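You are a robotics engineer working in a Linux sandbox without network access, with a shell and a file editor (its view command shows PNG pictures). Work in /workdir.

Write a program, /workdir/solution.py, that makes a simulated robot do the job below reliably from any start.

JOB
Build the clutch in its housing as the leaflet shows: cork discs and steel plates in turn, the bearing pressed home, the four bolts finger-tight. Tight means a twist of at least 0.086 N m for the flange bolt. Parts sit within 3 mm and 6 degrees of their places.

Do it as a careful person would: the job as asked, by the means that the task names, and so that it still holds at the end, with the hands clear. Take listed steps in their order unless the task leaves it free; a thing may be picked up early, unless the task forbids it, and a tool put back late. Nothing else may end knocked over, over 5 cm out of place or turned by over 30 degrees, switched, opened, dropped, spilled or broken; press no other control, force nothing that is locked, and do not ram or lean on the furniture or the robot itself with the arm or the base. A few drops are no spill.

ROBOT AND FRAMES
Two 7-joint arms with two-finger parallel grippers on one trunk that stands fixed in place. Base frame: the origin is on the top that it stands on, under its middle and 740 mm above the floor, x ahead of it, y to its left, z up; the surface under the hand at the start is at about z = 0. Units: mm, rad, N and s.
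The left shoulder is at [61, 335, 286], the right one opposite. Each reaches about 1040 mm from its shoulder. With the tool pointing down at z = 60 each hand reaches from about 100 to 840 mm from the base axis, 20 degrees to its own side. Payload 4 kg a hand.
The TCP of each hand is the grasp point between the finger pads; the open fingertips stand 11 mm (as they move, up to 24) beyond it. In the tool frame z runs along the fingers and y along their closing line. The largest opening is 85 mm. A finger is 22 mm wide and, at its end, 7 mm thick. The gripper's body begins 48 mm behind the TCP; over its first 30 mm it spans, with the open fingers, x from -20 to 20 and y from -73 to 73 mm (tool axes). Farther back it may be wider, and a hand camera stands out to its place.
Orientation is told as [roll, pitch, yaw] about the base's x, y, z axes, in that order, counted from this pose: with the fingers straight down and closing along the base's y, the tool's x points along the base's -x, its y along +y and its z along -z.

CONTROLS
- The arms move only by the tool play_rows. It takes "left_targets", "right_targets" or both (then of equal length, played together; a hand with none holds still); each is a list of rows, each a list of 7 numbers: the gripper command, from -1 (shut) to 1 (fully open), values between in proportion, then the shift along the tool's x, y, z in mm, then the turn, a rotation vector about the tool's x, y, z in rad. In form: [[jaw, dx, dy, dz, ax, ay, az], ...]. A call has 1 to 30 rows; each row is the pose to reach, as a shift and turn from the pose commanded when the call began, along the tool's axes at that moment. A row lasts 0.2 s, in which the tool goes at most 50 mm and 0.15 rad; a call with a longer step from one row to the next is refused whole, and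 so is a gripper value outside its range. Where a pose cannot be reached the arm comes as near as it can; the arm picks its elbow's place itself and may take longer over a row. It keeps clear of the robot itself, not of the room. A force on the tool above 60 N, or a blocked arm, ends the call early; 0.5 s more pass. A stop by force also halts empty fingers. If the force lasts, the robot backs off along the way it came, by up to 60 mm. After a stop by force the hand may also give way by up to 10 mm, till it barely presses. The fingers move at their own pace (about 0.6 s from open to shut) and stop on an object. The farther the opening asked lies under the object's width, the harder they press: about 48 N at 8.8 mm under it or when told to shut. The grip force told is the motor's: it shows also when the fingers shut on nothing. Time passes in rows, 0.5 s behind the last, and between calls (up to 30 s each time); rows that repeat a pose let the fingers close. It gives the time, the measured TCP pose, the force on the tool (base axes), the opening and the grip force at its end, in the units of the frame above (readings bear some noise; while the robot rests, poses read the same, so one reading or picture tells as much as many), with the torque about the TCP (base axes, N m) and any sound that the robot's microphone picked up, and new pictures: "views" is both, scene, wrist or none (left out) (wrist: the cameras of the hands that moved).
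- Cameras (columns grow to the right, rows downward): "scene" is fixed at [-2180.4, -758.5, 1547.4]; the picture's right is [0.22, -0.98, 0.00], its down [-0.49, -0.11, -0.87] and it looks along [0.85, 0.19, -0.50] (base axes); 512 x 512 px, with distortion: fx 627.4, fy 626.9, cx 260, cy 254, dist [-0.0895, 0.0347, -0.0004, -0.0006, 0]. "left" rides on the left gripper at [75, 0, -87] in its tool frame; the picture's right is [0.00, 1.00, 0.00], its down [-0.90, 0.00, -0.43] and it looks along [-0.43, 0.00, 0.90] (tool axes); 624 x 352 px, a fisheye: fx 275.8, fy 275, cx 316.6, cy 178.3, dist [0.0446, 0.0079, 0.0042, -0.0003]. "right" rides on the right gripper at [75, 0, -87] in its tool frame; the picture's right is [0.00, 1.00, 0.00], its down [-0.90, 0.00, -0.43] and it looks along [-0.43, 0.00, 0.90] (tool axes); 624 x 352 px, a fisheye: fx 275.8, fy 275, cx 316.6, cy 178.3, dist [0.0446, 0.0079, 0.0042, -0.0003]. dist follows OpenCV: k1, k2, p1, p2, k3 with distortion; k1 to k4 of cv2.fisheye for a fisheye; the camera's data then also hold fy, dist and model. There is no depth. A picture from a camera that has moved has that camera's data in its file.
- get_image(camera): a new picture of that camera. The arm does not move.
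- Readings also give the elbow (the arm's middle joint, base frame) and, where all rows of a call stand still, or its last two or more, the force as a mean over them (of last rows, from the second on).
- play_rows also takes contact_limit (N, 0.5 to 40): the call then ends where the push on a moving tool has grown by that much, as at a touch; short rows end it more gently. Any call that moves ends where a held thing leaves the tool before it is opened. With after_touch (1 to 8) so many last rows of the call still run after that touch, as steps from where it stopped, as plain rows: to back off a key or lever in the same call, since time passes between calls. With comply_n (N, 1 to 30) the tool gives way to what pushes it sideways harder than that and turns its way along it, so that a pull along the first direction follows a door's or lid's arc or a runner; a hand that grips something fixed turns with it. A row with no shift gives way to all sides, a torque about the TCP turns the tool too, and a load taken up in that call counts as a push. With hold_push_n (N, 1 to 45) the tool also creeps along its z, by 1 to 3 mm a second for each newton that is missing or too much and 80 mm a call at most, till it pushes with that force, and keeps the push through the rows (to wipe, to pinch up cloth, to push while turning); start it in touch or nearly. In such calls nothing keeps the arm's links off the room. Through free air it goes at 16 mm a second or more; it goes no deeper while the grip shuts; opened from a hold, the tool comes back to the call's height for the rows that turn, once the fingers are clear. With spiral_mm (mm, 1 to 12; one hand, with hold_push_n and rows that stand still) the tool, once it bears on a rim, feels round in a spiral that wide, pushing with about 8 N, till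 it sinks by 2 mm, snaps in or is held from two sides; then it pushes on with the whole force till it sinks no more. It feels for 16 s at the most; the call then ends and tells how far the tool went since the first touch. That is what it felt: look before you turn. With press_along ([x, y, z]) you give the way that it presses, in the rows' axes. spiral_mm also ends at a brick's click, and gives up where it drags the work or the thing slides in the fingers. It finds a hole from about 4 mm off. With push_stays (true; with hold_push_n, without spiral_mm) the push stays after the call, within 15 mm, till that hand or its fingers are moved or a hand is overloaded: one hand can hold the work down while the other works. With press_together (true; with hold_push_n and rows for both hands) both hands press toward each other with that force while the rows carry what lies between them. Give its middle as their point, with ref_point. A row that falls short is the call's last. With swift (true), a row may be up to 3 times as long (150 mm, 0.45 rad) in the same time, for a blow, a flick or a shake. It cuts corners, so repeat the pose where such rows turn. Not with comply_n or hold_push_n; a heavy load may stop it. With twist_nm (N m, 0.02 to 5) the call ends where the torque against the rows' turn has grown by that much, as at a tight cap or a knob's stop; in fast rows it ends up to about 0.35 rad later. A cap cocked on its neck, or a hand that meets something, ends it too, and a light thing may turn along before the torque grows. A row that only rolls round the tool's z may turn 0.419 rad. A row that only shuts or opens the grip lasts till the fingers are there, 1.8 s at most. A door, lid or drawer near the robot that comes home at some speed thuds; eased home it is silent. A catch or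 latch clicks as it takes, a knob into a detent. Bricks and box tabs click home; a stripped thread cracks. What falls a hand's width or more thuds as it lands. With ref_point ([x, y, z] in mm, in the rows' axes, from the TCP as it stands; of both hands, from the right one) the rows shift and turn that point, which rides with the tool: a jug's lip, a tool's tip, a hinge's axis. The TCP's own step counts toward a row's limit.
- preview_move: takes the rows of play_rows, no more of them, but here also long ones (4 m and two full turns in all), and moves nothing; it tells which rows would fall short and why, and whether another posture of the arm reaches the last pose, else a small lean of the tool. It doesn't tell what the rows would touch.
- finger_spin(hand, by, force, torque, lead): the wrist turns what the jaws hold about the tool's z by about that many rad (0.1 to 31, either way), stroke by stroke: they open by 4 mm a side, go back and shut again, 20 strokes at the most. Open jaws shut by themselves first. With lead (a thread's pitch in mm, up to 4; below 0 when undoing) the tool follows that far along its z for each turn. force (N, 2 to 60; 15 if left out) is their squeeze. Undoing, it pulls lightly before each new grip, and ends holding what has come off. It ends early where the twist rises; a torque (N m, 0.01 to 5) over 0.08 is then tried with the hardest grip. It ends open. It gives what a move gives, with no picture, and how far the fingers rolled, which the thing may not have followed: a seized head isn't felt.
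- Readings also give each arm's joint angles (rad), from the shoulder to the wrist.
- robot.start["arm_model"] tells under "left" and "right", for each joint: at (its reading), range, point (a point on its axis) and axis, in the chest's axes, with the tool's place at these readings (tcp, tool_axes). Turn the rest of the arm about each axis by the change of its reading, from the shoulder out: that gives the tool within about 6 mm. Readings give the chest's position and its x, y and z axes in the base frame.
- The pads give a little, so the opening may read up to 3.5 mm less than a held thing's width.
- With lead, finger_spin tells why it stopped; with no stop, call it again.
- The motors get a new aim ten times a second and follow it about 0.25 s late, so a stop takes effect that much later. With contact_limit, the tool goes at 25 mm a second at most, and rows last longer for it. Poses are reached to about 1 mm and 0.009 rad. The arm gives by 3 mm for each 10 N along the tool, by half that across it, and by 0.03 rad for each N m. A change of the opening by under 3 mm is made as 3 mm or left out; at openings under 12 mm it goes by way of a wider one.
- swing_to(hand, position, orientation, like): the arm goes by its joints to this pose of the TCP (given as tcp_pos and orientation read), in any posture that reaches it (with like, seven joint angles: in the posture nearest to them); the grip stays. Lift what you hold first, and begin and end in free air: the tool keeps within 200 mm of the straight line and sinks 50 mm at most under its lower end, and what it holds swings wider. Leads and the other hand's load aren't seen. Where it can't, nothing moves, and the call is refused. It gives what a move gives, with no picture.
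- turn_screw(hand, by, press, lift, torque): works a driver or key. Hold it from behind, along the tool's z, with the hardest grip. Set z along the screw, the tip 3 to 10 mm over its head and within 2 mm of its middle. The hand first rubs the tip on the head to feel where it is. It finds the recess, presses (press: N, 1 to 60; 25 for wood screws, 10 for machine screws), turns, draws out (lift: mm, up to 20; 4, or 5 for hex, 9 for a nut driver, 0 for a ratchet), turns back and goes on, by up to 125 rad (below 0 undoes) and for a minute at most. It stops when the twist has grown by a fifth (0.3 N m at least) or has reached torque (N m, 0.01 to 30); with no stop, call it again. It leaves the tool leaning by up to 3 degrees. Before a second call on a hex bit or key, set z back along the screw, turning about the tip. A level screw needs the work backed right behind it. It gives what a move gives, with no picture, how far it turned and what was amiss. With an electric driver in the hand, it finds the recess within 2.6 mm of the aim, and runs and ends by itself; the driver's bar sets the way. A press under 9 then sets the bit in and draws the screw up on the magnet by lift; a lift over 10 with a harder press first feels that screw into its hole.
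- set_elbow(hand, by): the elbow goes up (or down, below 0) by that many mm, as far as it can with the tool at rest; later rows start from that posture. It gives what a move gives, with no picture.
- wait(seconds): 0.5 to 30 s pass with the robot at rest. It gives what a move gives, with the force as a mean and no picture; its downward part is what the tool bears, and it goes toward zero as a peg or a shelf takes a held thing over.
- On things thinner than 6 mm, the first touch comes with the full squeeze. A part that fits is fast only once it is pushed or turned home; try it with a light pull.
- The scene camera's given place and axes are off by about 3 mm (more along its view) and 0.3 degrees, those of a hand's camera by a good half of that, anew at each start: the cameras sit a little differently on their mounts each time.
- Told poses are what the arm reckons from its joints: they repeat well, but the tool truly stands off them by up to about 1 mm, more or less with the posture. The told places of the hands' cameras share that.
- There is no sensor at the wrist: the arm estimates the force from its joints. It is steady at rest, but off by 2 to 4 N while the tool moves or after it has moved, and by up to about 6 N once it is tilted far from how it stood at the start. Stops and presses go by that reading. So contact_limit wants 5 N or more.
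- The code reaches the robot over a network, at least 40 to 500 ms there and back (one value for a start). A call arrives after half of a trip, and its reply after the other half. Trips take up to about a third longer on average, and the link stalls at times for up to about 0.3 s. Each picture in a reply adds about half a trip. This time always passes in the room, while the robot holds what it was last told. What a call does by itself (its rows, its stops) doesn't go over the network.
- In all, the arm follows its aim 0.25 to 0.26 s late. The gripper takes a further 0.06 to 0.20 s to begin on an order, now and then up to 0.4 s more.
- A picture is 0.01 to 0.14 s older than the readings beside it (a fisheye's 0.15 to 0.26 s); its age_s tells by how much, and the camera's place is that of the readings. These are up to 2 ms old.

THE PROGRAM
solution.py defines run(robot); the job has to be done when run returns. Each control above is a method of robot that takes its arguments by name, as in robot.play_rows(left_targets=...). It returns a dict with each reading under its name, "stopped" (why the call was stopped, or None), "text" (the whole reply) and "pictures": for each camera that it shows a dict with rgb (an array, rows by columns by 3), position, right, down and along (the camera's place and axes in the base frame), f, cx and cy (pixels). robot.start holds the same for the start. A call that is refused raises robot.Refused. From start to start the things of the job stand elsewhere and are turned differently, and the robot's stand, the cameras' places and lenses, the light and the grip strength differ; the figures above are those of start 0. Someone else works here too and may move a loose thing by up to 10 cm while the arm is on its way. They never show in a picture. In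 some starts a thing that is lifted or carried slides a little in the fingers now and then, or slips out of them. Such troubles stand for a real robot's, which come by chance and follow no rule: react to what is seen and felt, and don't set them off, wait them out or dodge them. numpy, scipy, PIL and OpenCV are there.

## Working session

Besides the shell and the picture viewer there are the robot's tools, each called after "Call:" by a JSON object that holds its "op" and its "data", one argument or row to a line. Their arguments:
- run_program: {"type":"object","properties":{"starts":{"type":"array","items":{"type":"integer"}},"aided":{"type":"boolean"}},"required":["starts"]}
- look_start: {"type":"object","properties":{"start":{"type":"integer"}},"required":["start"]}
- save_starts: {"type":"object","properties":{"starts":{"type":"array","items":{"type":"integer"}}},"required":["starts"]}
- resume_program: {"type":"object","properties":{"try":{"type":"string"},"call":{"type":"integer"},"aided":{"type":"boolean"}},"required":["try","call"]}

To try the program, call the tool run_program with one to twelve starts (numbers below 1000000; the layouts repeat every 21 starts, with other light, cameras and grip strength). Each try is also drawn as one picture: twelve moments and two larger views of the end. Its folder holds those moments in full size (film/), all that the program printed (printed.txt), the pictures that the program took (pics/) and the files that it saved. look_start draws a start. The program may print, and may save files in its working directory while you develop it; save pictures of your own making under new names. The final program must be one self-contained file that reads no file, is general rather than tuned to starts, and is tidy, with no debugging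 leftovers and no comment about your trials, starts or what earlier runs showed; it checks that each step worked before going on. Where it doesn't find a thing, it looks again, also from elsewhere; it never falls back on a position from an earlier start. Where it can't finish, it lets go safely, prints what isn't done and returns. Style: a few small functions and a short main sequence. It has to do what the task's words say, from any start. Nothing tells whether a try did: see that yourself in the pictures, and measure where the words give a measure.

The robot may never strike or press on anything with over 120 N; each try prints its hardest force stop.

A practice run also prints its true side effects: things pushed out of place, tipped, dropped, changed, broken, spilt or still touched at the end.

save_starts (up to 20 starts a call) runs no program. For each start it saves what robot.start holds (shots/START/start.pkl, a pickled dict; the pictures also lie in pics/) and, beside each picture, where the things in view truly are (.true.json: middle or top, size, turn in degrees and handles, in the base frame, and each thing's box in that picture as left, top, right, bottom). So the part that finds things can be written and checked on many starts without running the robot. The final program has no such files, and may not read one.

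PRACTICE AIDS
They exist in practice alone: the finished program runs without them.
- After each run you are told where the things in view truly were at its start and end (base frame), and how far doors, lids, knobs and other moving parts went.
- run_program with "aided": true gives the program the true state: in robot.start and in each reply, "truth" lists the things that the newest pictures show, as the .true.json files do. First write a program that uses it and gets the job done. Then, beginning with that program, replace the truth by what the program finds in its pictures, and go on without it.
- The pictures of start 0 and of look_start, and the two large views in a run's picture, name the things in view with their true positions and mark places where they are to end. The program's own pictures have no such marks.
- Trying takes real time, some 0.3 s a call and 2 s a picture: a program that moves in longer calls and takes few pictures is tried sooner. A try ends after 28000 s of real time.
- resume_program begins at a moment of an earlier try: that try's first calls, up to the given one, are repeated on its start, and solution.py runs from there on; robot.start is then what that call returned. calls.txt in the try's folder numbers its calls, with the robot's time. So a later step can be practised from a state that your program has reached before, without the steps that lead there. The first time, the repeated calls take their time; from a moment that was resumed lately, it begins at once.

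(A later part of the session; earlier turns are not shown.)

View /workdir/runs/006_start1/sheet.png

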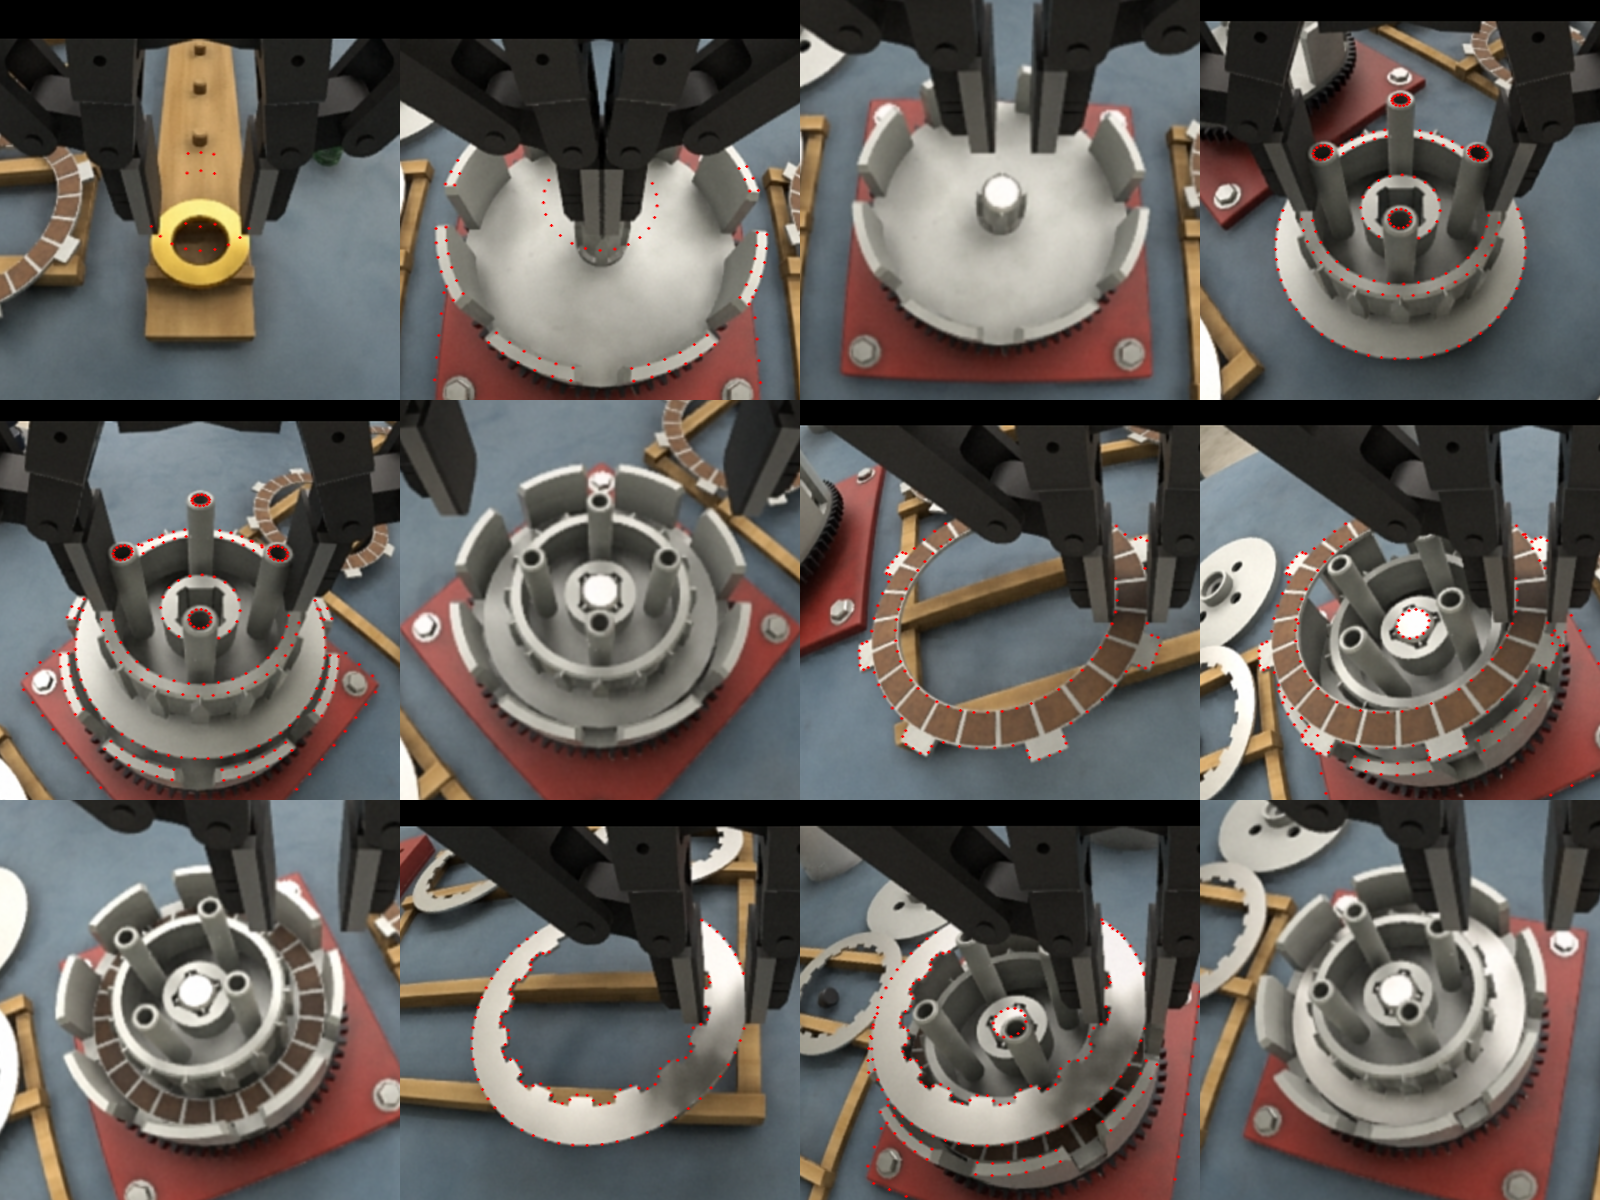

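```bash
cd /workdir; ls; cat build.sh; wc -l src/*.py; nproc; free -g
```

```text
__pycache__
build.sh
dev.py
lab.py
main.py
pics
runs
shots
solution.py
src
start0
tmp
cd /workdir; cat src/*.py > main.py
   95 src/a_geometry.py
  100 src/b_parts.py
  166 src/c_view.py
   91 src/d_hand.py
  452 total
2
               total        used        free      shared  buff/cache   available
Mem:               3           0           3           0           0           3
Swap:              0           0           0
```

```bash
cd /workdir; cat src/a_geometry.py src/b_parts.py
```

```text
"""Builds the clutch in its housing, step by step as the leaflet shows.

Poses are 4 x 4 matrices in the base frame, in mm. Parts are found by their colour in the hand
cameras' pictures and then measured by fitting their outlines.
"""
from dataclasses import dataclass, field
from itertools import product

import cv2
import numpy as np
from numpy import cos, pi, radians, sin
from numpy.linalg import inv, norm
from scipy import ndimage
from scipy.spatial.transform import Rotation

UP = np.array([0.0, 0.0, 1.0])


class Trouble(Exception):
    """A step did not work; it may be tried again."""


# ---------------------------------------------------------------- geometry

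def turn(x=0.0, y=0.0, z=0.0):
    """The pose that turns by this rotation vector."""
    pose = np.eye(4)
    pose[:3, :3] = cv2.Rodrigues(np.array([x, y, z], float))[0]
    return pose


def shift(x=0.0, y=0.0, z=0.0):
    pose = np.eye(4)
    pose[:3, 3] = x, y, z
    return pose


def moved(pose, points):
    return np.asarray(points, float) @ pose[:3, :3].T + pose[:3, 3]


def rotvec(pose):
    return Rotation.from_matrix(pose[:3, :3]).as_rotvec()


def nudged(pose, step):
    """The pose shifted by step[:3] and turned by step[3:] about its own origin, in base axes."""
    return shift(*(pose[:3, 3] + step[:3])) @ turn(*step[3:]) @ shift(*-pose[:3, 3]) @ pose


def step_between(start, end):
    return np.r_[end[:3, 3] - start[:3, 3], rotvec(end @ inv(start))]


def unit(vectors):
    return vectors / (norm(vectors, axis=-1, keepdims=True) + 1e-12)


def angle_between(a, b):
    return np.arccos(np.clip(unit(a) @ unit(b), -1, 1))


def aimed(axis):
    """The least turn that points z along this axis."""
    side = np.cross(UP, axis)
    return turn(*(unit(side) if norm(side) > 1e-9 else np.array([1, 0, 0])) * angle_between(UP, axis))


def around(count, first=0.0):
    return first + np.arange(count) * 2 * pi / count


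def wrapped(angle, period=2 * pi):
    return (angle + period / 2) % period - period / 2


def heading(pose):
    return np.arctan2(pose[1, 0], pose[0, 0])


def lean(pose):
    return angle_between(pose[:3, 2], UP)


def gap(a, b):
    """The level distance between two poses."""
    return norm(a[:2, 3] - b[:2, 3])


DOWN = turn(y=pi)


def tool_axes(yaw, pitch=0.0):
    """The tool pointing down, its camera looking toward yaw; pitch swings the fingers that way."""
    return turn(z=yaw) @ turn(y=-pitch) @ DOWN


# ---------------------------------------------------------------- the parts' shapes

def arc(radius, z, angles=None, at=(0, 0)):
    """Points on a level circle, each with its tangent."""
    a = around(max(14, int(radius * 1.3))) if angles is None else np.ravel(angles)
    return np.c_[at[0] + radius * cos(a), at[1] + radius * sin(a), z + 0 * a, -sin(a), cos(a), 0 * a]


def line(start, end, count):
    start, end = np.array(start, float), np.array(end, float)
    points = start + (np.arange(count)[:, None] + 0.5) / count * (end - start)
    return np.c_[points, np.tile(unit(end - start), (count, 1))]


def repeated(count, *edges, first=0.0):
    """The edges, repeated evenly round the z axis."""
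    edges = np.vstack(edges)
    return np.vstack([np.c_[moved(turn(z=a), edges[:, :3]), moved(turn(z=a), edges[:, 3:])]
                      for a in around(count, first)])


@dataclass
class Kind:
    """A kind of part, standing on its origin the way it is built in."""
    name: str
    tubes: list          # its body: (inner radius, outer radius, bottom, top, x, y)
    edges: np.ndarray    # points on its sharp edges, with tangents
    folds: int = 0       # how many ways round it fits; 0 for any
    sides: list = ()     # the tubes whose walls show as an outline

    def __post_init__(self):
        self.tubes = np.array([tuple(tube) + (0, 0)[:6 - len(tube)] for tube in self.tubes], float)
        self.radius, self.height = self.tubes[:, 1].max(), self.tubes[:, 3].max()
        self.small = self.radius < 12

    def distance(self, points):
        """About how far points in the part's frame lie outside it; below 0 inside."""
        inner, outer, bottom, top, x, y = self.tubes.T
        r = np.hypot(points[..., :1] - x, points[..., 1:2] - y)
        z = points[..., 2:]
        radial = np.maximum(r - outer, np.where(inner > 0, inner - r, -outer))
        return np.maximum(radial, np.maximum(z - top, bottom - z)).min(-1)

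    def outline(self, eye):
        """The edges, and the walls' outlines as seen from eye in the part's frame."""
        walls = [self.edges]
        for _, radius, bottom, top, x, y in self.tubes[list(self.sides)]:
            facing = np.arctan2(eye[1] - y, eye[0] - x)
            spread = np.arccos(radius / max(np.hypot(eye[0] - x, eye[1] - y), radius))
            for a in (facing - spread, facing + spread) if spread else ():
                at = x + radius * cos(a), y + radius * sin(a)
                walls.append(line((*at, bottom + 1), (*at, top - 1), int(min(8, (top - bottom) / 1.6))))
        return np.vstack(walls)


POSTS = [(24 * cos(a), 24 * sin(a)) for a in around(4, pi / 4)]
RIM, FLOOR = 68.0, 34.0
WALL = radians(np.linspace(9, 36, 6))
HEX = 7.5 * cos(pi / 6), 7.5 * sin(pi / 6)

HOUSING = Kind('housing', [(56, 61.5, FLOOR, RIM), (0, 66, 0, FLOOR), (0, 8, FLOOR, 62)], np.vstack([
    repeated(8, arc(61.5, RIM, WALL), arc(57.5, RIM, WALL)), arc(6.9, 62),
    repeated(4, line((80, -78, 8), (80, 78, 8), 14))]), 4)
WASHER = Kind('thrust washer', [(11, 20, 0, 4)], np.vstack([arc(20, 3.7), arc(11.4, 4)]))
CENTRE = Kind('clutch centre',
              [(8, 54, 0, 4.5), (33, 37, 0, 27), (8, 15, 0, 23)] + [(3, 5, 0, 54, *at) for at in POSTS],
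              np.vstack([arc(53.6, 4.5), arc(32.7, 27), arc(36.8, 27), arc(15, 23)]
                        + [arc(3, 54, at=at) for at in POSTS]), 4)
CORK = Kind('cork disc', [(43.5, 55, 0, 3)], np.vstack([arc(43.5, 3), repeated(
    8, arc(55, 3, radians(np.linspace(10, 35, 5))), line((61, -5, 2.5), (61, 5, 2.5), 3),
    line((56, 6, 2.5), (60.5, 6, 2.5), 2), line((56, -6, 2.5), (60.5, -6, 2.5), 2))]), 8)
STEEL = Kind('steel plate', [(37.5, 54, 0, 2)], np.vstack([arc(54, 2), repeated(
    16, arc(41, 2, radians([-2, 2])), arc(37.5, 2, radians([8.5, 14])),
    line((38.5, 3.6, 2), (40, 3.6, 2), 1), line((38.5, -3.6, 2), (40, -3.6, 2), 1))]), 16)
PLATE = Kind('spring plate', [(6, 55, 0, 8), (11, 14.5, 8, 18)], np.vstack(
    [arc(55, 8), arc(14.5, 18), arc(12, 18)] + [arc(5.35, 8, at=at) for at in POSTS]), 4)
BEARING = Kind('bearing', [(0, 11, 0, 9)],
               np.vstack([arc(10.9, 8.5, around(24)), arc(10.9, 0.5, around(24))]), sides=[0])
PIN = Kind('lifter pin', [(0, 7, 7, 17), (0, 4, 0, 7)],
           np.vstack([arc(r, z, around(20)) for r, z in ((6.8, 16.7), (7, 7), (3.6, 0.3))]), sides=[0, 1])
SPRING = Kind('spring', [(0, 8, 0, 24)], np.vstack([arc(8, z, around(24)) for z in (0.3, 23.7)]), sides=[0])
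BOLT = Kind('flange bolt', [(0, 9.5, 16, 18), (0, 3, 0, 16), (0, 6.5, 18, 25.5)], np.vstack([
    arc(9.5, 16, around(28)), arc(9.5, 18, around(28)), arc(2.6, 0.2, around(12)),
    repeated(6, line((HEX[0], -HEX[1], 25.5), (*HEX, 25.5), 3), line((*HEX, 19), (*HEX, 25), 3))]), 6, [1])


@dataclass(eq=False)
class Thing:
    kind: Kind
    pose: np.ndarray
    score: float = 0.0

    def distance(self, points):
        return self.kind.distance(moved(inv(self.pose), points))

    @property
    def middle(self):
        return moved(self.pose, (0, 0, self.kind.height / 2))
```

```bash
cd /workdir; cat src/c_view.py src/d_hand.py
```

```text
# ---------------------------------------------------------------- pictures

MOUNT = shift(75, 0, -87.3) @ turn(y=-radians(25.5)) @ turn(z=pi / 2)
PAD_EDGES = repeated(1, *[edge for s in (1, -1) for edge in (
    line((11, s * 49.4, -25), (11, s * 49.4, -1), 8), line((11, s * 44.2, -25), (11, s * 44.2, 7), 8),
    line((11, s * 44.5, -25.8), (11, s * 48.2, -25.8), 4), line((11, s * 42.8, 8.1), (11, s * 44.2, 8.1), 3),
    line((-11, s * 42.8, -13), (-11, s * 42.8, 8), 8), line((-7, s * 42.55, 11.3), (7, s * 42.55, 11.3), 6))])


def tip(opening):
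    """How far the fingertips stand beyond the TCP."""
    return np.sqrt(57.0 ** 2 - (opening / 2 - 5.6) ** 2) - 32.6


def finger_distance(points, opening):
    """About how far points in the tool's frame lie outside the fingers."""
    p = np.abs(points - (0, 0, tip(opening) - 100)) - (0, opening / 2, 0)
    boxes = ((11, 7, 100), (7.5, 13, 95), (15, 19, 62), (15, 34, 56))
    return np.min([np.max([p[..., 0] - x, p[..., 1] - y, -p[..., 1], p[..., 2] - z], 0) for x, y, z in boxes], 0)


class View:
    """A hand camera's picture, with where the camera and the fingers were."""

    def __init__(self, picture, mount=MOUNT, opening=85.0):
        told = np.eye(4)
        told[:3] = np.array([picture[key] for key in ('right', 'down', 'along', 'position')]).T
        told[:3, :3] = Rotation.from_matrix(told[:3, :3]).as_matrix()
        self.tool = told @ inv(MOUNT)
        self.pose = self.tool @ mount
        self.opening = opening
        self.focal = np.array([picture['f'], picture['fy']])
        self.centre = np.array([picture['cx'], picture['cy']])
        self.bend = np.r_[np.array(picture['dist'])[::-1], 1]
        self.rgb = cv2.GaussianBlur(np.asarray(picture['rgb'], np.float32), (0, 0), 0.6)

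    @property
    def eye(self):
        return self.pose[:3, 3]

    def project(self, points):
        p = (points - self.eye) @ self.pose[:3, :3]
        r = np.hypot(p[..., 0], p[..., 1]) + 1e-9
        angle = np.arctan2(r, p[..., 2])
        return self.centre + self.focal * p[..., :2] * (angle * np.polyval(self.bend, angle ** 2) / r)[..., None]

    def ray(self, pixels):
        p = (np.asarray(pixels) - self.centre) / self.focal
        angle = bent = norm(p, axis=-1, keepdims=True) + 1e-9
        for _ in range(8):
            angle = bent / np.polyval(self.bend, angle ** 2)
        return np.concatenate([p * sin(angle) / bent, cos(angle)], -1) @ self.pose[:3, :3].T

    def on_level(self, pixels, z):
        ray = self.ray(pixels)
        return self.eye + ray * (z - self.eye[2]) / np.minimum(ray[..., 2:], -0.05)

    def shows(self, pixels):
        size = np.array(self.rgb.shape[1::-1])
        return ((pixels > 3) & (pixels < size - 4)).all(-1) & (norm(pixels - self.centre, axis=-1) < 300)

    def sample(self, image, pixels):
        """The image's values at the pixels."""
        at = [pixels[..., 1], pixels[..., 0]]
        layers = [ndimage.map_coordinates(layer, at, order=1, mode='nearest') for layer in cv2.split(image)]
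        return layers[0] if image.ndim == 2 else np.stack(layers, -1)

    def sees(self, points, things=()):
        """Which of the points are in the picture and hidden by neither the fingers nor the things."""
        steps = np.r_[1:8:0.7, 8:70:1.8][:, None]
        path = points[:, None] + steps * unit(self.eye - points)[:, None]
        clear = self.shows(self.project(points))
        for thing in things:
            clear &= thing.distance(path).min(1) > -0.35
        steps = np.r_[50:140:2.0][:, None]
        path = self.eye + np.minimum(steps, norm(points - self.eye, axis=1)[:, None, None] - 1.5) * unit(
            points - self.eye)[:, None]
        return clear & (finger_distance(moved(inv(self.tool), path), self.opening).min(1) > 0.4)

    def across(self, edges):
        """The edge points' pixels, and the directions across the edges there."""
        pixels = self.project(edges[..., :3])
        along = unit(self.project(edges[..., :3] + 0.05 * edges[..., 3:]) - pixels)
        return pixels, along[..., ::-1] * (-1, 1)

    def find_edges(self, edges, reach):
        """For each edge point, how many pixels off the picture's edge lies, and how strong that is."""
        pixels, normal = self.across(edges)
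        steps = np.arange(-reach - 1.5, reach + 1.51, 0.5)
        profile = self.sample(self.rgb, pixels[:, None] + steps[:, None] * normal[:, None])
        slope = norm(profile[:, 4:] - profile[:, :-4], axis=-1)
        before, here, after, steps = slope[:, :-2], slope[:, 1:-1], slope[:, 2:], steps[3:-3]
        peaks = np.where((here >= before) & (here >= after), np.sqrt(here) * np.exp(-0.5 * (steps / reach) ** 2), 0)
        best = np.arange(len(edges)), peaks.argmax(1)
        between = (after - before)[best] / (2 * (2 * here - before - after)[best] + 1e-6)
        return steps[best[1]] + 0.5 * np.clip(between, -1, 1), np.where(peaks[best] > 0, here[best], 0)

    def pull(self, edges, reach, about):
        """Weighted rows (Jacobian | offset) for the step about a point that lays the edges on the picture's."""
        points = edges[:, :3]
        pixels, normal = self.across(edges)
        offset, strength = self.find_edges(edges, reach)
        slope = np.stack([((self.project(points + d) - pixels) * normal).sum(1) for d in np.eye(3) * 0.01], 1) * 100
        weight = np.clip(strength / 20 - 0.3, 0, 1)
        return np.c_[slope, np.cross(points - about, slope), offset] * weight[:, None], weight


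def placed(pose, edges):
    return np.c_[moved(pose, edges[:, :3]), edges[:, 3:] @ pose[:3, :3].T]


def visible_edges(thing, view, others=()):
    """The thing's edges that the view shows; of a small thing, only its outline against the ground."""
    edges = placed(thing.pose, thing.kind.outline(moved(inv(thing.pose), view.eye)))
    edges = edges[view.sees(edges[:, :3], [thing, *others])]
    if thing.kind.small:
        behind = edges[:, None, :3] + np.r_[1:28:0.7][:, None] * unit(edges[:, :3] - view.eye)[:, None]
        edges = edges[thing.distance(behind).min(1) > -0.35]
    return edges


def robust_step(pulls, reach, off, give):
    """The step that best meets the pulls, while off + step stays within about give."""
    rows, weight = (np.concatenate(part) for part in zip(*pulls))
    step = np.zeros(6)
    for _ in range(5):
        miss = (rows[:, 6] - rows[:, :6] @ step) / (weight + 1e-6)
        trusted = rows[:, :6].T / (1 + (miss / (0.3 * reach)) ** 2)
        step = np.linalg.solve(trusted @ rows[:, :6] + np.diag(give ** -2), trusted @ rows[:, 6] - off * give ** -2)
    return step


def fit(thing, views, others=(), give=(10, 10, 10, 0.3, 0.3, 0.3), reaches=(4, 3, 2, 1.5, 1.5)):
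    """The thing, moved so that its edges lie on the views'; its score is the share of them that do."""
    result = Thing(thing.kind, thing.pose)
    for reach in reaches:
        pulls = [view.pull(visible_edges(result, view, others), reach, result.pose[:3, 3]) for view in views]
        step = robust_step(pulls, reach, step_between(thing.pose, result.pose), np.array(give, float))
        result.pose = nudged(result.pose, step)
    found = np.hstack([view.find_edges(visible_edges(result, view, others), 1.5) for view in views])
    result.score = ((np.abs(found[0]) < 0.9) & (found[1] > 9)).sum() / max(found.shape[1], 15)
    return result


def calibrated_mount(pictures):
    """Where the camera truly sits on its hand, from the open fingers in its pictures."""
    view = View(pictures[0])
    view.rgb = 255 * (np.median([View(p).rgb for p in pictures], 0) / 255) ** 0.6
    view.pose = MOUNT
    guesses = [shift(*d) for d in product(np.arange(-5, 5.1, 0.6), repeat=3)]
    fingers = guesses[np.argmax(edge_match(view, np.array([placed(g, PAD_EDGES) for g in guesses])))]
    for reach in (2, 1.5, 1.5, 1.5):
        pulls = [view.pull(placed(fingers, PAD_EDGES), reach, fingers[:3, 3])]
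        give = np.r_[10, 10, 10, [0.004] * 3]
        fingers = nudged(fingers, robust_step(pulls, reach, step_between(np.eye(4), fingers), give))
    return inv(fingers) @ MOUNT


def edge_match(view, edges, width=1.0):
    """For many sets of edge points at once: how well each set lies on the picture's edges."""
    pixels, normal = view.across(edges)
    image = cv2.GaussianBlur(view.rgb, (0, 0), 0.6 * width)
    change = norm(view.sample(image, pixels + width * normal) - view.sample(image, pixels - width * normal), axis=-1)
    return (np.sqrt(np.minimum(change, 70)) * view.shows(pixels)).mean(-1)


# ---------------------------------------------------------------- the hands

SHOULDER = np.array([60.0, 330.0, 285.8])
UPPER_ARM, FOREARM, WRIST = 420.8, 314.3, 309.5
JOINT_RANGE = np.array([3.05, 2.19, 3.05, 2.53, 3.05, 2.04, 3.05])
MIRROR = np.diag([1.0, -1.0, 1.0, 1.0])


def posture(side, tool, swivel=0.0):
    """The joint angles, elbow and wrist for a tool pose, the elbow up or swivelled; None if out of reach."""
    flip = np.eye(4) if side == 'left' else MIRROR
    tool = flip @ tool @ flip
    wrist = tool[:3, 3] - WRIST * tool[:3, 2] - SHOULDER
    bend = (wrist @ wrist - UPPER_ARM ** 2 - FOREARM ** 2) / (2 * UPPER_ARM * FOREARM)
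    if abs(bend) > 0.97:
        return None
    bend = np.arccos(bend)
    rise = angle_between(UP, wrist) - np.arctan2(FOREARM * sin(bend), UPPER_ARM + FOREARM * cos(bend))
    upper = turn(*unit(wrist) * swivel) @ turn(z=np.arctan2(wrist[1], wrist[0])) @ turn(y=rise)
    ahead = np.sign(upper[2, 0]) * -1
    hand = inv(upper @ turn(y=bend)) @ tool @ turn(z=pi)
    joints = np.array([
        -np.arctan2(ahead * upper[1, 2], ahead * upper[0, 2]), ahead * np.arccos(min(upper[2, 2], 1)),
        np.arctan2(ahead * upper[2, 1], -ahead * upper[2, 0]), bend, np.arctan2(hand[1, 2], hand[0, 2]),
        np.arccos(min(hand[2, 2], 1)), np.arctan2(hand[2, 1], -hand[2, 0])])
    if abs(joints[4]) > pi / 2:
        joints[4:] = wrapped(joints[4] + pi), -joints[5], wrapped(joints[6] + pi)
    return joints, moved(flip, SHOULDER + UPPER_ARM * upper[:3, 2]), moved(flip, SHOULDER + wrist)


class Hand:
    def __init__(self, robot, side):
        self.robot, self.side = robot, side
        self.mount = MOUNT
        self.reply = robot.start
        self.asked = self.opening

    def reading(self, name):
        return np.array(self.reply[f'{self.side}_{name}'], float)

    @property
    def pose(self):
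        roll, pitch, yaw = self.reading('orientation')
        return shift(*self.reading('tcp_pos')) @ turn(z=yaw) @ turn(y=pitch) @ turn(x=roll) @ DOWN

    @property
    def opening(self):
        return float(self.reading('grip_width'))

    def play(self, poses, **options):
        """Plays tool poses, given in the tool's own frame; tells whether nothing stopped them."""
        jaw = float(np.clip(self.asked / 42.5 - 1, -1, 1))
        rows = [[jaw, *pose[:3, 3].tolist(), *rotvec(pose).tolist()] for pose in poses]
        self.reply = self.robot.play_rows(**{f'{self.side}_targets': rows}, **options)
        return not self.reply['stopped']

    def move(self, target, pace=45.0, **options):
        """Goes straight to the target, by pace mm a row; tells whether nothing stopped it."""
        while True:
            start = self.pose
            step = step_between(start, target)
            count = int(max(norm(step[:3]) / pace, norm(step[3:]) / 0.13)) + 1
            poses = [inv(start) @ nudged(start, step * k / count) for k in range(1, min(count, 28) + 1)]
            free = self.play(poses + poses[-1:], **options)
            if count <= 28 or not free or 'out of reach' in self.reply['text']:
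                return free

    def settle(self, target, pace=45.0):
        """Goes to the target and corrects until the readings say it is there."""
        for _ in range(4):
            self.move(target, pace)
            miss = step_between(self.pose, target)
            if norm(miss[:3]) < 0.3 and norm(miss[3:]) < 0.006:
                break

    def swing(self, target, joints):
        angles = Rotation.from_matrix((target @ DOWN)[:3, :3]).as_euler('xyz')
        self.reply = self.robot.swing_to(hand=self.side, position=target[:3, 3].tolist(),
                                         orientation=angles.tolist(), like=joints.tolist())

    def grip(self, opening):
        self.asked = opening
        self.play([np.eye(4)] * 3)

    def picture(self):
        return self.robot.get_image(camera=self.side)['pictures'][self.side]

    def look(self):
        return View(self.picture(), self.mount, self.opening)
```

```bash
cd /workdir; cat lab.py; echo ------; cat solution.py; echo ------; cat tmp/t.py; ls runs shots
```

```text
import sys;sys.path.insert(0,'/workdir');sys.path.insert(0,'/workdir/tmp')
from t import *
def st(h,t=''):
    print(f"{t} [{h.reply['clock']}] {h.side[0]} p{h.reading('tcp_pos')} o{h.reply[h.side+'_orientation']} F{h.reading('force')} M{h.reading('moment')} w{h.opening} g{h.reading('grip_force')}",h.reply['stopped'] or '', [l for l in h.reply['text'].split('\n') if ':' not in l[:32] and 'allow a turn' not in l or 'sound' in l or 'heard' in l] or '')
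def up(h,z=170):
    T=h.pose.copy()
    if T[2,3]<z: T[2,3]=z;h.move(T)
def go(h,T,z=170):
    up(h,z);A=T.copy();A[2,3]=max(z,T[2,3]);q=posture(h.side,A)[0];h.swing(A,q);h.settle(T)
def hands(robot):
    sv=pickle.load(open('/workdir/runs/005_start1/survey.pkl','rb'))
    l,r=Hand(robot,'left'),Hand(robot,'right');l.mount,r.mount=calibrated_mount(sv[:4]),calibrated_mount(sv[4:]);return l,r
def vpose(t,yaw,dist=140,off=0.35,pitch=0):
    R=tool_axes(yaw,pitch);return shift(*(np.array(t,float)-R[:3,:3]@(MOUNT[:3,3]+dist*np.array([-sin(off),0,cos(off)]))))@R
def truth(robot,names):
    for t in robot.get_image(camera='scene')['truth']:
        if any(n in t['name'] for n in names): print('   TRUE',t['name'],t['centre'],t['yaw'],t['tilt'])
------
import sys;sys.path.insert(0,'/workdir')
from lab import *
def run(robot):
    l,r=hands(robot);ims=[]
    go(r,shift(300,-600,300)@tool_axes(pi))
    # repeatability: camera pose against tcp reading
    go(l,vpose([276,0,50],pi,150));A=[];B=[];T0=l.pose
    for k in range(6):
        l.move(nudged(T0,np.r_[np.random.randn(3)*4,0,0,0]));v=l.look();H=fit(Thing(HOUSING,shift(276,0,0)),[v],give=(9,9,9,1e-3,1e-3,1e-3))
        A.append(H.pose[:3,3]);B.append((l.pose@inv(v.tool)@H.pose)[:3,3])
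    print('cam',np.mean(A,0),np.std(A,0),'tcp',np.mean(B,0),np.std(B,0))
    H=Thing(HOUSING,shift(*np.mean(A,0)))
    def take(kind,T,grasp,w,yaw):
        go(l,vpose(moved(T,(0,0,kind.height/2)),yaw,150));l.grip(85 if kind is CENTRE else w+14);t=fit(Thing(kind,T),[l.look()]);print(kind.name,desc(t.pose),t.score)
        G=grasp(t.pose);l.settle(shift(z=25)@G);l.move(G,10);st(l,'at');l.grip(0);st(l,'gripped');l.move(shift(z=25)@G,10)
        hold=inv(G)@t.pose;v=l.look();h=fit(Thing(kind,v.tool@hold),[v]);print(' in hand',step_between(v.tool@hold,h.pose),h.score);ims.append(show(v,h.middle,[h],150));return inv(v.tool)@h.pose
    def put(kind,hold,goal,z0,z1,w):
        go(l,shift(z=z0+4)@goal@inv(hold))
        v=l.look();h=fit(Thing(kind,v.tool@hold),[v]);hh=fit(H,[v],[h],give=(9,9,9,1e-3,1e-3,1e-3));print(' in hand',step_between(v.tool@hold,h.pose),h.score,'housing',step_between(H.pose,hh.pose),hh.score)
        ims.append(show(v,h.middle,[h,hh],150));hold=inv(v.tool)@h.pose
        l.settle(shift(z=z0+2)@goal@inv(hold));l.move(shift(z=z1)@goal@inv(hold),4,contact_limit=8);st(l,'down');print('  part z',(l.pose@hold)[2,3])
        l.grip(l.opening+w);up(l,150);v=l.look();ims.append(show(v,H.pose[:3,3]+[0,0,50],[],120));truth(robot,[kind.name])
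    hold=take(WASHER,shift(418,425,16),lambda T:shift(*T[:3,3])@shift(z=tip(40)-1)@tool_axes(pi),40,pi)
    put(WASHER,hold,H.pose@turn(z=heading(tool_axes(pi)@hold)),64,35.5,10)
    hold=take(CENTRE,shift(435,-23,0),lambda T:T@shift(z=34+tip(58))@tool_axes(pi*.75),58,pi*.75)
    put(CENTRE,hold,H.pose,64,36,12)
    def wall(r0,r1,a): return lambda T:T@turn(z=a)@shift((r0+r1)/2,0,tip(12)-1)@tool_axes(pi/2)
    hold=take(CORK,shift(396,165,12)@turn(z=radians(-42+45)),wall(42.1,55,radians(67.5)),13,pi)
    put(CORK,hold,H.pose,72,69.7,6)
    hold=take(STEEL,shift(394,-169,12)@turn(z=radians(-55+45)),wall(37,54,radians(90+11.25)),17,pi)
    put(STEEL,hold,H.pose,72,69.7,6)
    save('sheet.png',grid(ims,4))
------
import sys;sys.path.insert(0,'/workdir')
from main import *
import pickle,glob,os,json,time
from scipy.optimize import least_squares
np.set_printoptions(precision=2,suppress=True,linewidth=200)
def L(d,k): return pickle.load(open(f'{d}/{k}.pkl','rb'))['pic']
def save(n,im): cv2.imwrite(n,np.ascontiguousarray(np.clip(im,0,255).astype('u1')[...,::-1]))
def grid(ims,n):
    ims=list(ims)
    while len(ims)%n: ims.append(np.zeros_like(ims[0]))
    return np.vstack([np.hstack(ims[i:i+n]) for i in range(0,len(ims),n)])
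def show(v,at,things=(),half=100,size=400,text=''):
    o=v.project(np.array(at,float));s=size/2/half
    M=np.array([[-s,0,size/2+s*o[0]],[0,-s,size/2+s*o[1]]])
    im=np.clip(cv2.warpAffine(v.rgb,M,(size,size),flags=cv2.INTER_CUBIC),0,255).astype('u1')
    for t in things:
        for u in v.project(visible_edges(t,v,[x for x in things if x is not t])[:,:3])@M[:,:2].T+M[:,2]:
            cv2.circle(im,(int(u[0]*8),int(u[1]*8)),7,(255,0,0),-1,cv2.LINE_AA,3)
    if text: cv2.putText(im,text,(4,16),0,.55,(255,255,0),1,cv2.LINE_AA)
    return im
def desc(T): return f'{T[:3,3].round(2)} lean {np.degrees(lean(T)):.1f} yaw {np.degrees(heading(T)):.1f}'
runs:
002_start0
003_start1
004_start1
005_start0
005_start1
005_start10
005_start2
005_start3
005_start4
005_start5
005_start6
005_start7
005_start8
005_start9
006_start1

shots:
0
1
10
11
12
13
14
15
16
17
18
19
2
3
4
5
6
7
8
9
```

View /workdir/start0/pics/000_scene.png

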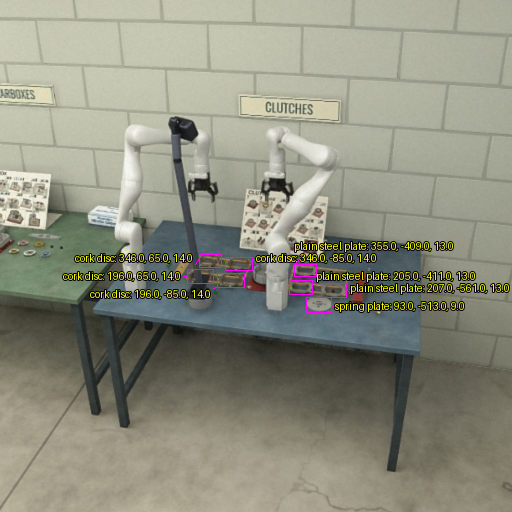

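```bash
cd /workdir; cat runs/006_start1/printed.txt | cut -c1-250; ls runs/006_start1 runs/003_start1 tmp; cat shots/1/pics/000_left.true.json | head -c 1500
```

```text
cam [276.68   0.22   0.47] [0.14 0.31 0.27] tcp [276.44   0.22   0.62] [0.09 0.22 0.1 ]
thrust washer [418.31 425.46  16.2 ] lean 0.8 yaw 0.0 1.0
at [42.4] l p[418.1 426.   37.9] o[0.0, 0.002, -3.142] F[-0.7 -1.8  0.8] M[0.02 0.06 0.2 ] w54.5 g0.1  
gripped [43.9] l p[418.2 426.   38.8] o[0.0, 0.002, 3.142] F[-0.1 -2.   2.6] M[0.15 0.2  0.15] w40.0 g33.4  
 in hand [-2.34  0.12  0.35 -0.05  0.1  -0.  ] 0.5
 in hand [-0.24 -0.8  -0.31 -0.01 -0.01  0.  ] 0.058823529411764705 housing [ 0.07  0.1  -0.05  0.    0.   -0.  ] 0.8
down [61.0] l p[277.7  -0.2  87.1] o[-0.052, 0.088, 3.14] F[ 1.2 -0.8  0.8] M[-0.13  0.35  0.3 ] w0.0 g26.9 stopped in row 3 (left hand): the force on the tool changed by as much as was asked; the commanded pose now lies on the row's line, as far alo
  part z 65.49588872282344
   TRUE thrust washer [418.0, 426.0, 18.0] -90.0 0
clutch centre [435.11 -23.01   0.42] lean 0.2 yaw -0.4 0.8935185185185185
at [77.3] l p[435.4 -22.8  53.5] o[-0.002, 0.004, 2.351] F[-0.5 -1.5  0.6] M[0.09 0.22 0.3 ] w85.2 g0.0  
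gripped [79.4] l p[435.2 -22.7  53.9] o[-0.002, 0.004, 2.351] F[ 0.7 -0.7  0.9] M[-0.1   0.31  0.24] w58.8 g34.2  
 in hand [ 0.37 -0.38 -0.27 -0.   -0.   -0.  ] 0.8837209302325582
 in hand [-0.04  0.02  0.01  0.    0.    0.  ] 0.8372093023255814 housing [ 0.18 -0.43  0.06  0.    0.    0.  ] 0.7938144329896907
down [90.6] l p[276.6   0.   96.6] o[0.002, 0.003, 2.359] F[ 0.2 -1.7 -3.6] M[-0.02  0.09  0.32] w58.8 g33.8 stopped in row 8 (left hand): the force on the tool changed by as much as was asked; the commanded pose now lies on the row's line, as far al
  part z 42.96043951660657
   TRUE clutch centre [276.0, 0.0, 65.0] -90.0 0
cork disc [396.46 165.53  12.42] lean 0.1 yaw 3.0 0.9051094890510949
at [108.1] l p[412.7 210.9  36.2] o[0.0, 0.007, 2.796] F[ 0.1 -1.6  0.9] M[0.14 0.16 0.23] w27.5 g0.1  
gripped [109.7] l p[412.7 210.9  36.5] o[-0.002, 0.009, 2.796] F[ 0.5 -1.8  1.7] M[0.18 0.17 0.22] w12.5 g34.2  
 in hand [ 0.65  0.34 -0.69  0.    0.    0.02] 0.9230769230769231
 in hand [ 0.14  0.03  0.1   0.   -0.    0.  ] 0.8846153846153846 housing [ 0.2  -0.05 -0.89 -0.    0.   -0.  ] 0.7093023255813954
down [124.3] l p[295.3  44.2  93.5] o[0.003, 0.0, 2.732] F[ 0.2 -1.7  1.4] M[0.   0.22 0.38] w12.5 g33.8  
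  part z 69.65777179885299
   TRUE cork disc [245.0, 165.0, 14.0] -78.0 0
   TRUE cork disc [246.0, 315.0, 14.0] -60.0 0
   TRUE cork disc [276.0, 0.0, 43.0] -45.0 0
   TRUE cork disc [396.0, 314.0, 14.0] -24.0 0
steel plate [ 394.97 -168.13   12.23] lean 0.2 yaw -10.4 0.8675496688741722
at [140.3] l p[ 394.2 -122.1   35.3] o[0.002, -0.005, -3.126] F[ 0.4 -1.9  0.1] M[0.2  0.18 0.24] w31.5 g0.1  
gripped [141.8] l p[ 394.2 -122.1   35.5] o[0.002, -0.005, -3.126] F[ 0.5 -2.1  0.3] M[0.17 0.17 0.22] w15.5 g33.8  
 in hand [ 0.22 -0.22 -0.06 -0.   -0.01  0.  ] 0.7767857142857143
 in hand [ 0.29  0.07  0.26 -0.    0.    0.  ] 0.8482142857142857 housing [ 0.11  0.47 -0.38 -0.    0.   -0.  ] 0.7692307692307693
down [154.7] l p[266.7  44.5  93.6] o[-0.007, -0.002, -2.944] F[ 1.8 -2.8 -0.3] M[0.29 0.5  0.2 ] w15.5 g34.0  
  part z 70.08076901471172
   TRUE plain steel plate [244.0, -168.0, 13.0] -83.0 0
   TRUE plain steel plate [243.0, -318.0, 13.0] -69.0 0
   TRUE plain steel plate [276.0, 0.0, 46.0] -46.0 0
runs/003_start1:
bear0.pkl
bear1.pkl
bolta0.pkl
bolta1.pkl
boltb0.pkl
boltb1.pkl
boltb2.pkl
boltc0.pkl
boltc1.pkl
calls.txt
cen0.pkl
cen1.pkl
cen2.pkl
cen3.pkl
cen4.pkl
cork1.pkl
film
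film.png
hous0.pkl
hous1.pkl
hous2.pkl
hous3.pkl
hous4.pkl
hous5.pkl
pics
pin0.pkl
pin1.pkl
pin2.pkl
plate0.pkl
plate1.pkl
plate2.pkl
plate3.pkl
printed.txt
solution.py
spr0.pkl
spr1.pkl
steel1.pkl
strip0.pkl
strip1.pkl
wash0.pkl
wash1.pkl

runs/006_start1:
calls.txt
film
film.png
pics
printed.txt
sheet.png
solution.py

tmp:
__pycache__
a.png
a.py
b.png
m0.png
m1.png
m2.png
m3.png
meas.py
mont.py
sheet.py
t.py
{"time_s": 0.0, "things": [{"name": "thrust washer", "centre": [418.0, 425.0, 18.0], "size": [40.0, 40.0, 4.0], "yaw": -90.0, "tilt": 0, "foot_top_z": [16.0, 20.0], "box": [327, 74, 355, 101]}, {"name": "clutch centre", "centre": [435.0, -23.0, 27.0], "size": [108.0, 108.0, 54.0], "yaw": -90.0, "tilt": 0, "foot_top_z": [0.0, 54.0], "box": [65, 77, 124, 141]}, {"name": "cork disc", "centre": [246.0, 165.0, 14.0], "size": [122.0, 122.0, 3.0], "yaw": -78.0, "tilt": 0, "foot_top_z": [12.0, 15.0], "box": [123, -62, 214, 33]}, {"name": "plain steel plate", "centre": [244.0, -168.0, 13.0], "size": [108.0, 108.0, 2.0], "yaw": -83.0, "tilt": 0, "foot_top_z": [12.0, 14.0], "box": [4, -15, 60, 65]}, {"name": "cork disc", "centre": [246.0, 315.0, 14.0], "size": [122.0, 122.0, 3.0], "yaw": -60.0, "tilt": 0, "foot_top_z": [12.0, 15.0], "box": [216, -69, 308, 16]}, {"name": "plain steel plate", "centre": [243.0, -318.0, 13.0], "size": [108.0, 108.0, 2.0], "yaw": -69.0, "tilt": 0, "foot_top_z": [12.0, 14.0], "box": [-10, 18, 14, 70]}, {"name": "cork disc", "centre": [396.0, 165.0, 14.0], "size": [122.0, 122.0, 3.0], "yaw": -42.0, "tilt": 0, "foot_top_z": [12.0, 15.0], "box": [139, 35, 214, 120]}, {"name": "plain steel plate", "centre": [394.0, -169.0, 13.0], "size": [108.0, 108.0, 2.0], "yaw": -55.0, "tilt": 0, "foot_top_z": [12.0, 14.0], "box": [22, 66, 65, 130]}, {"name": "cork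 disc", "centre": [396.0, 315.0, 14.0], "size": [122.0, 122.0, 3.0], "yaw": -24.0, "tilt": 0, "foot_top_z": [12.0,
```

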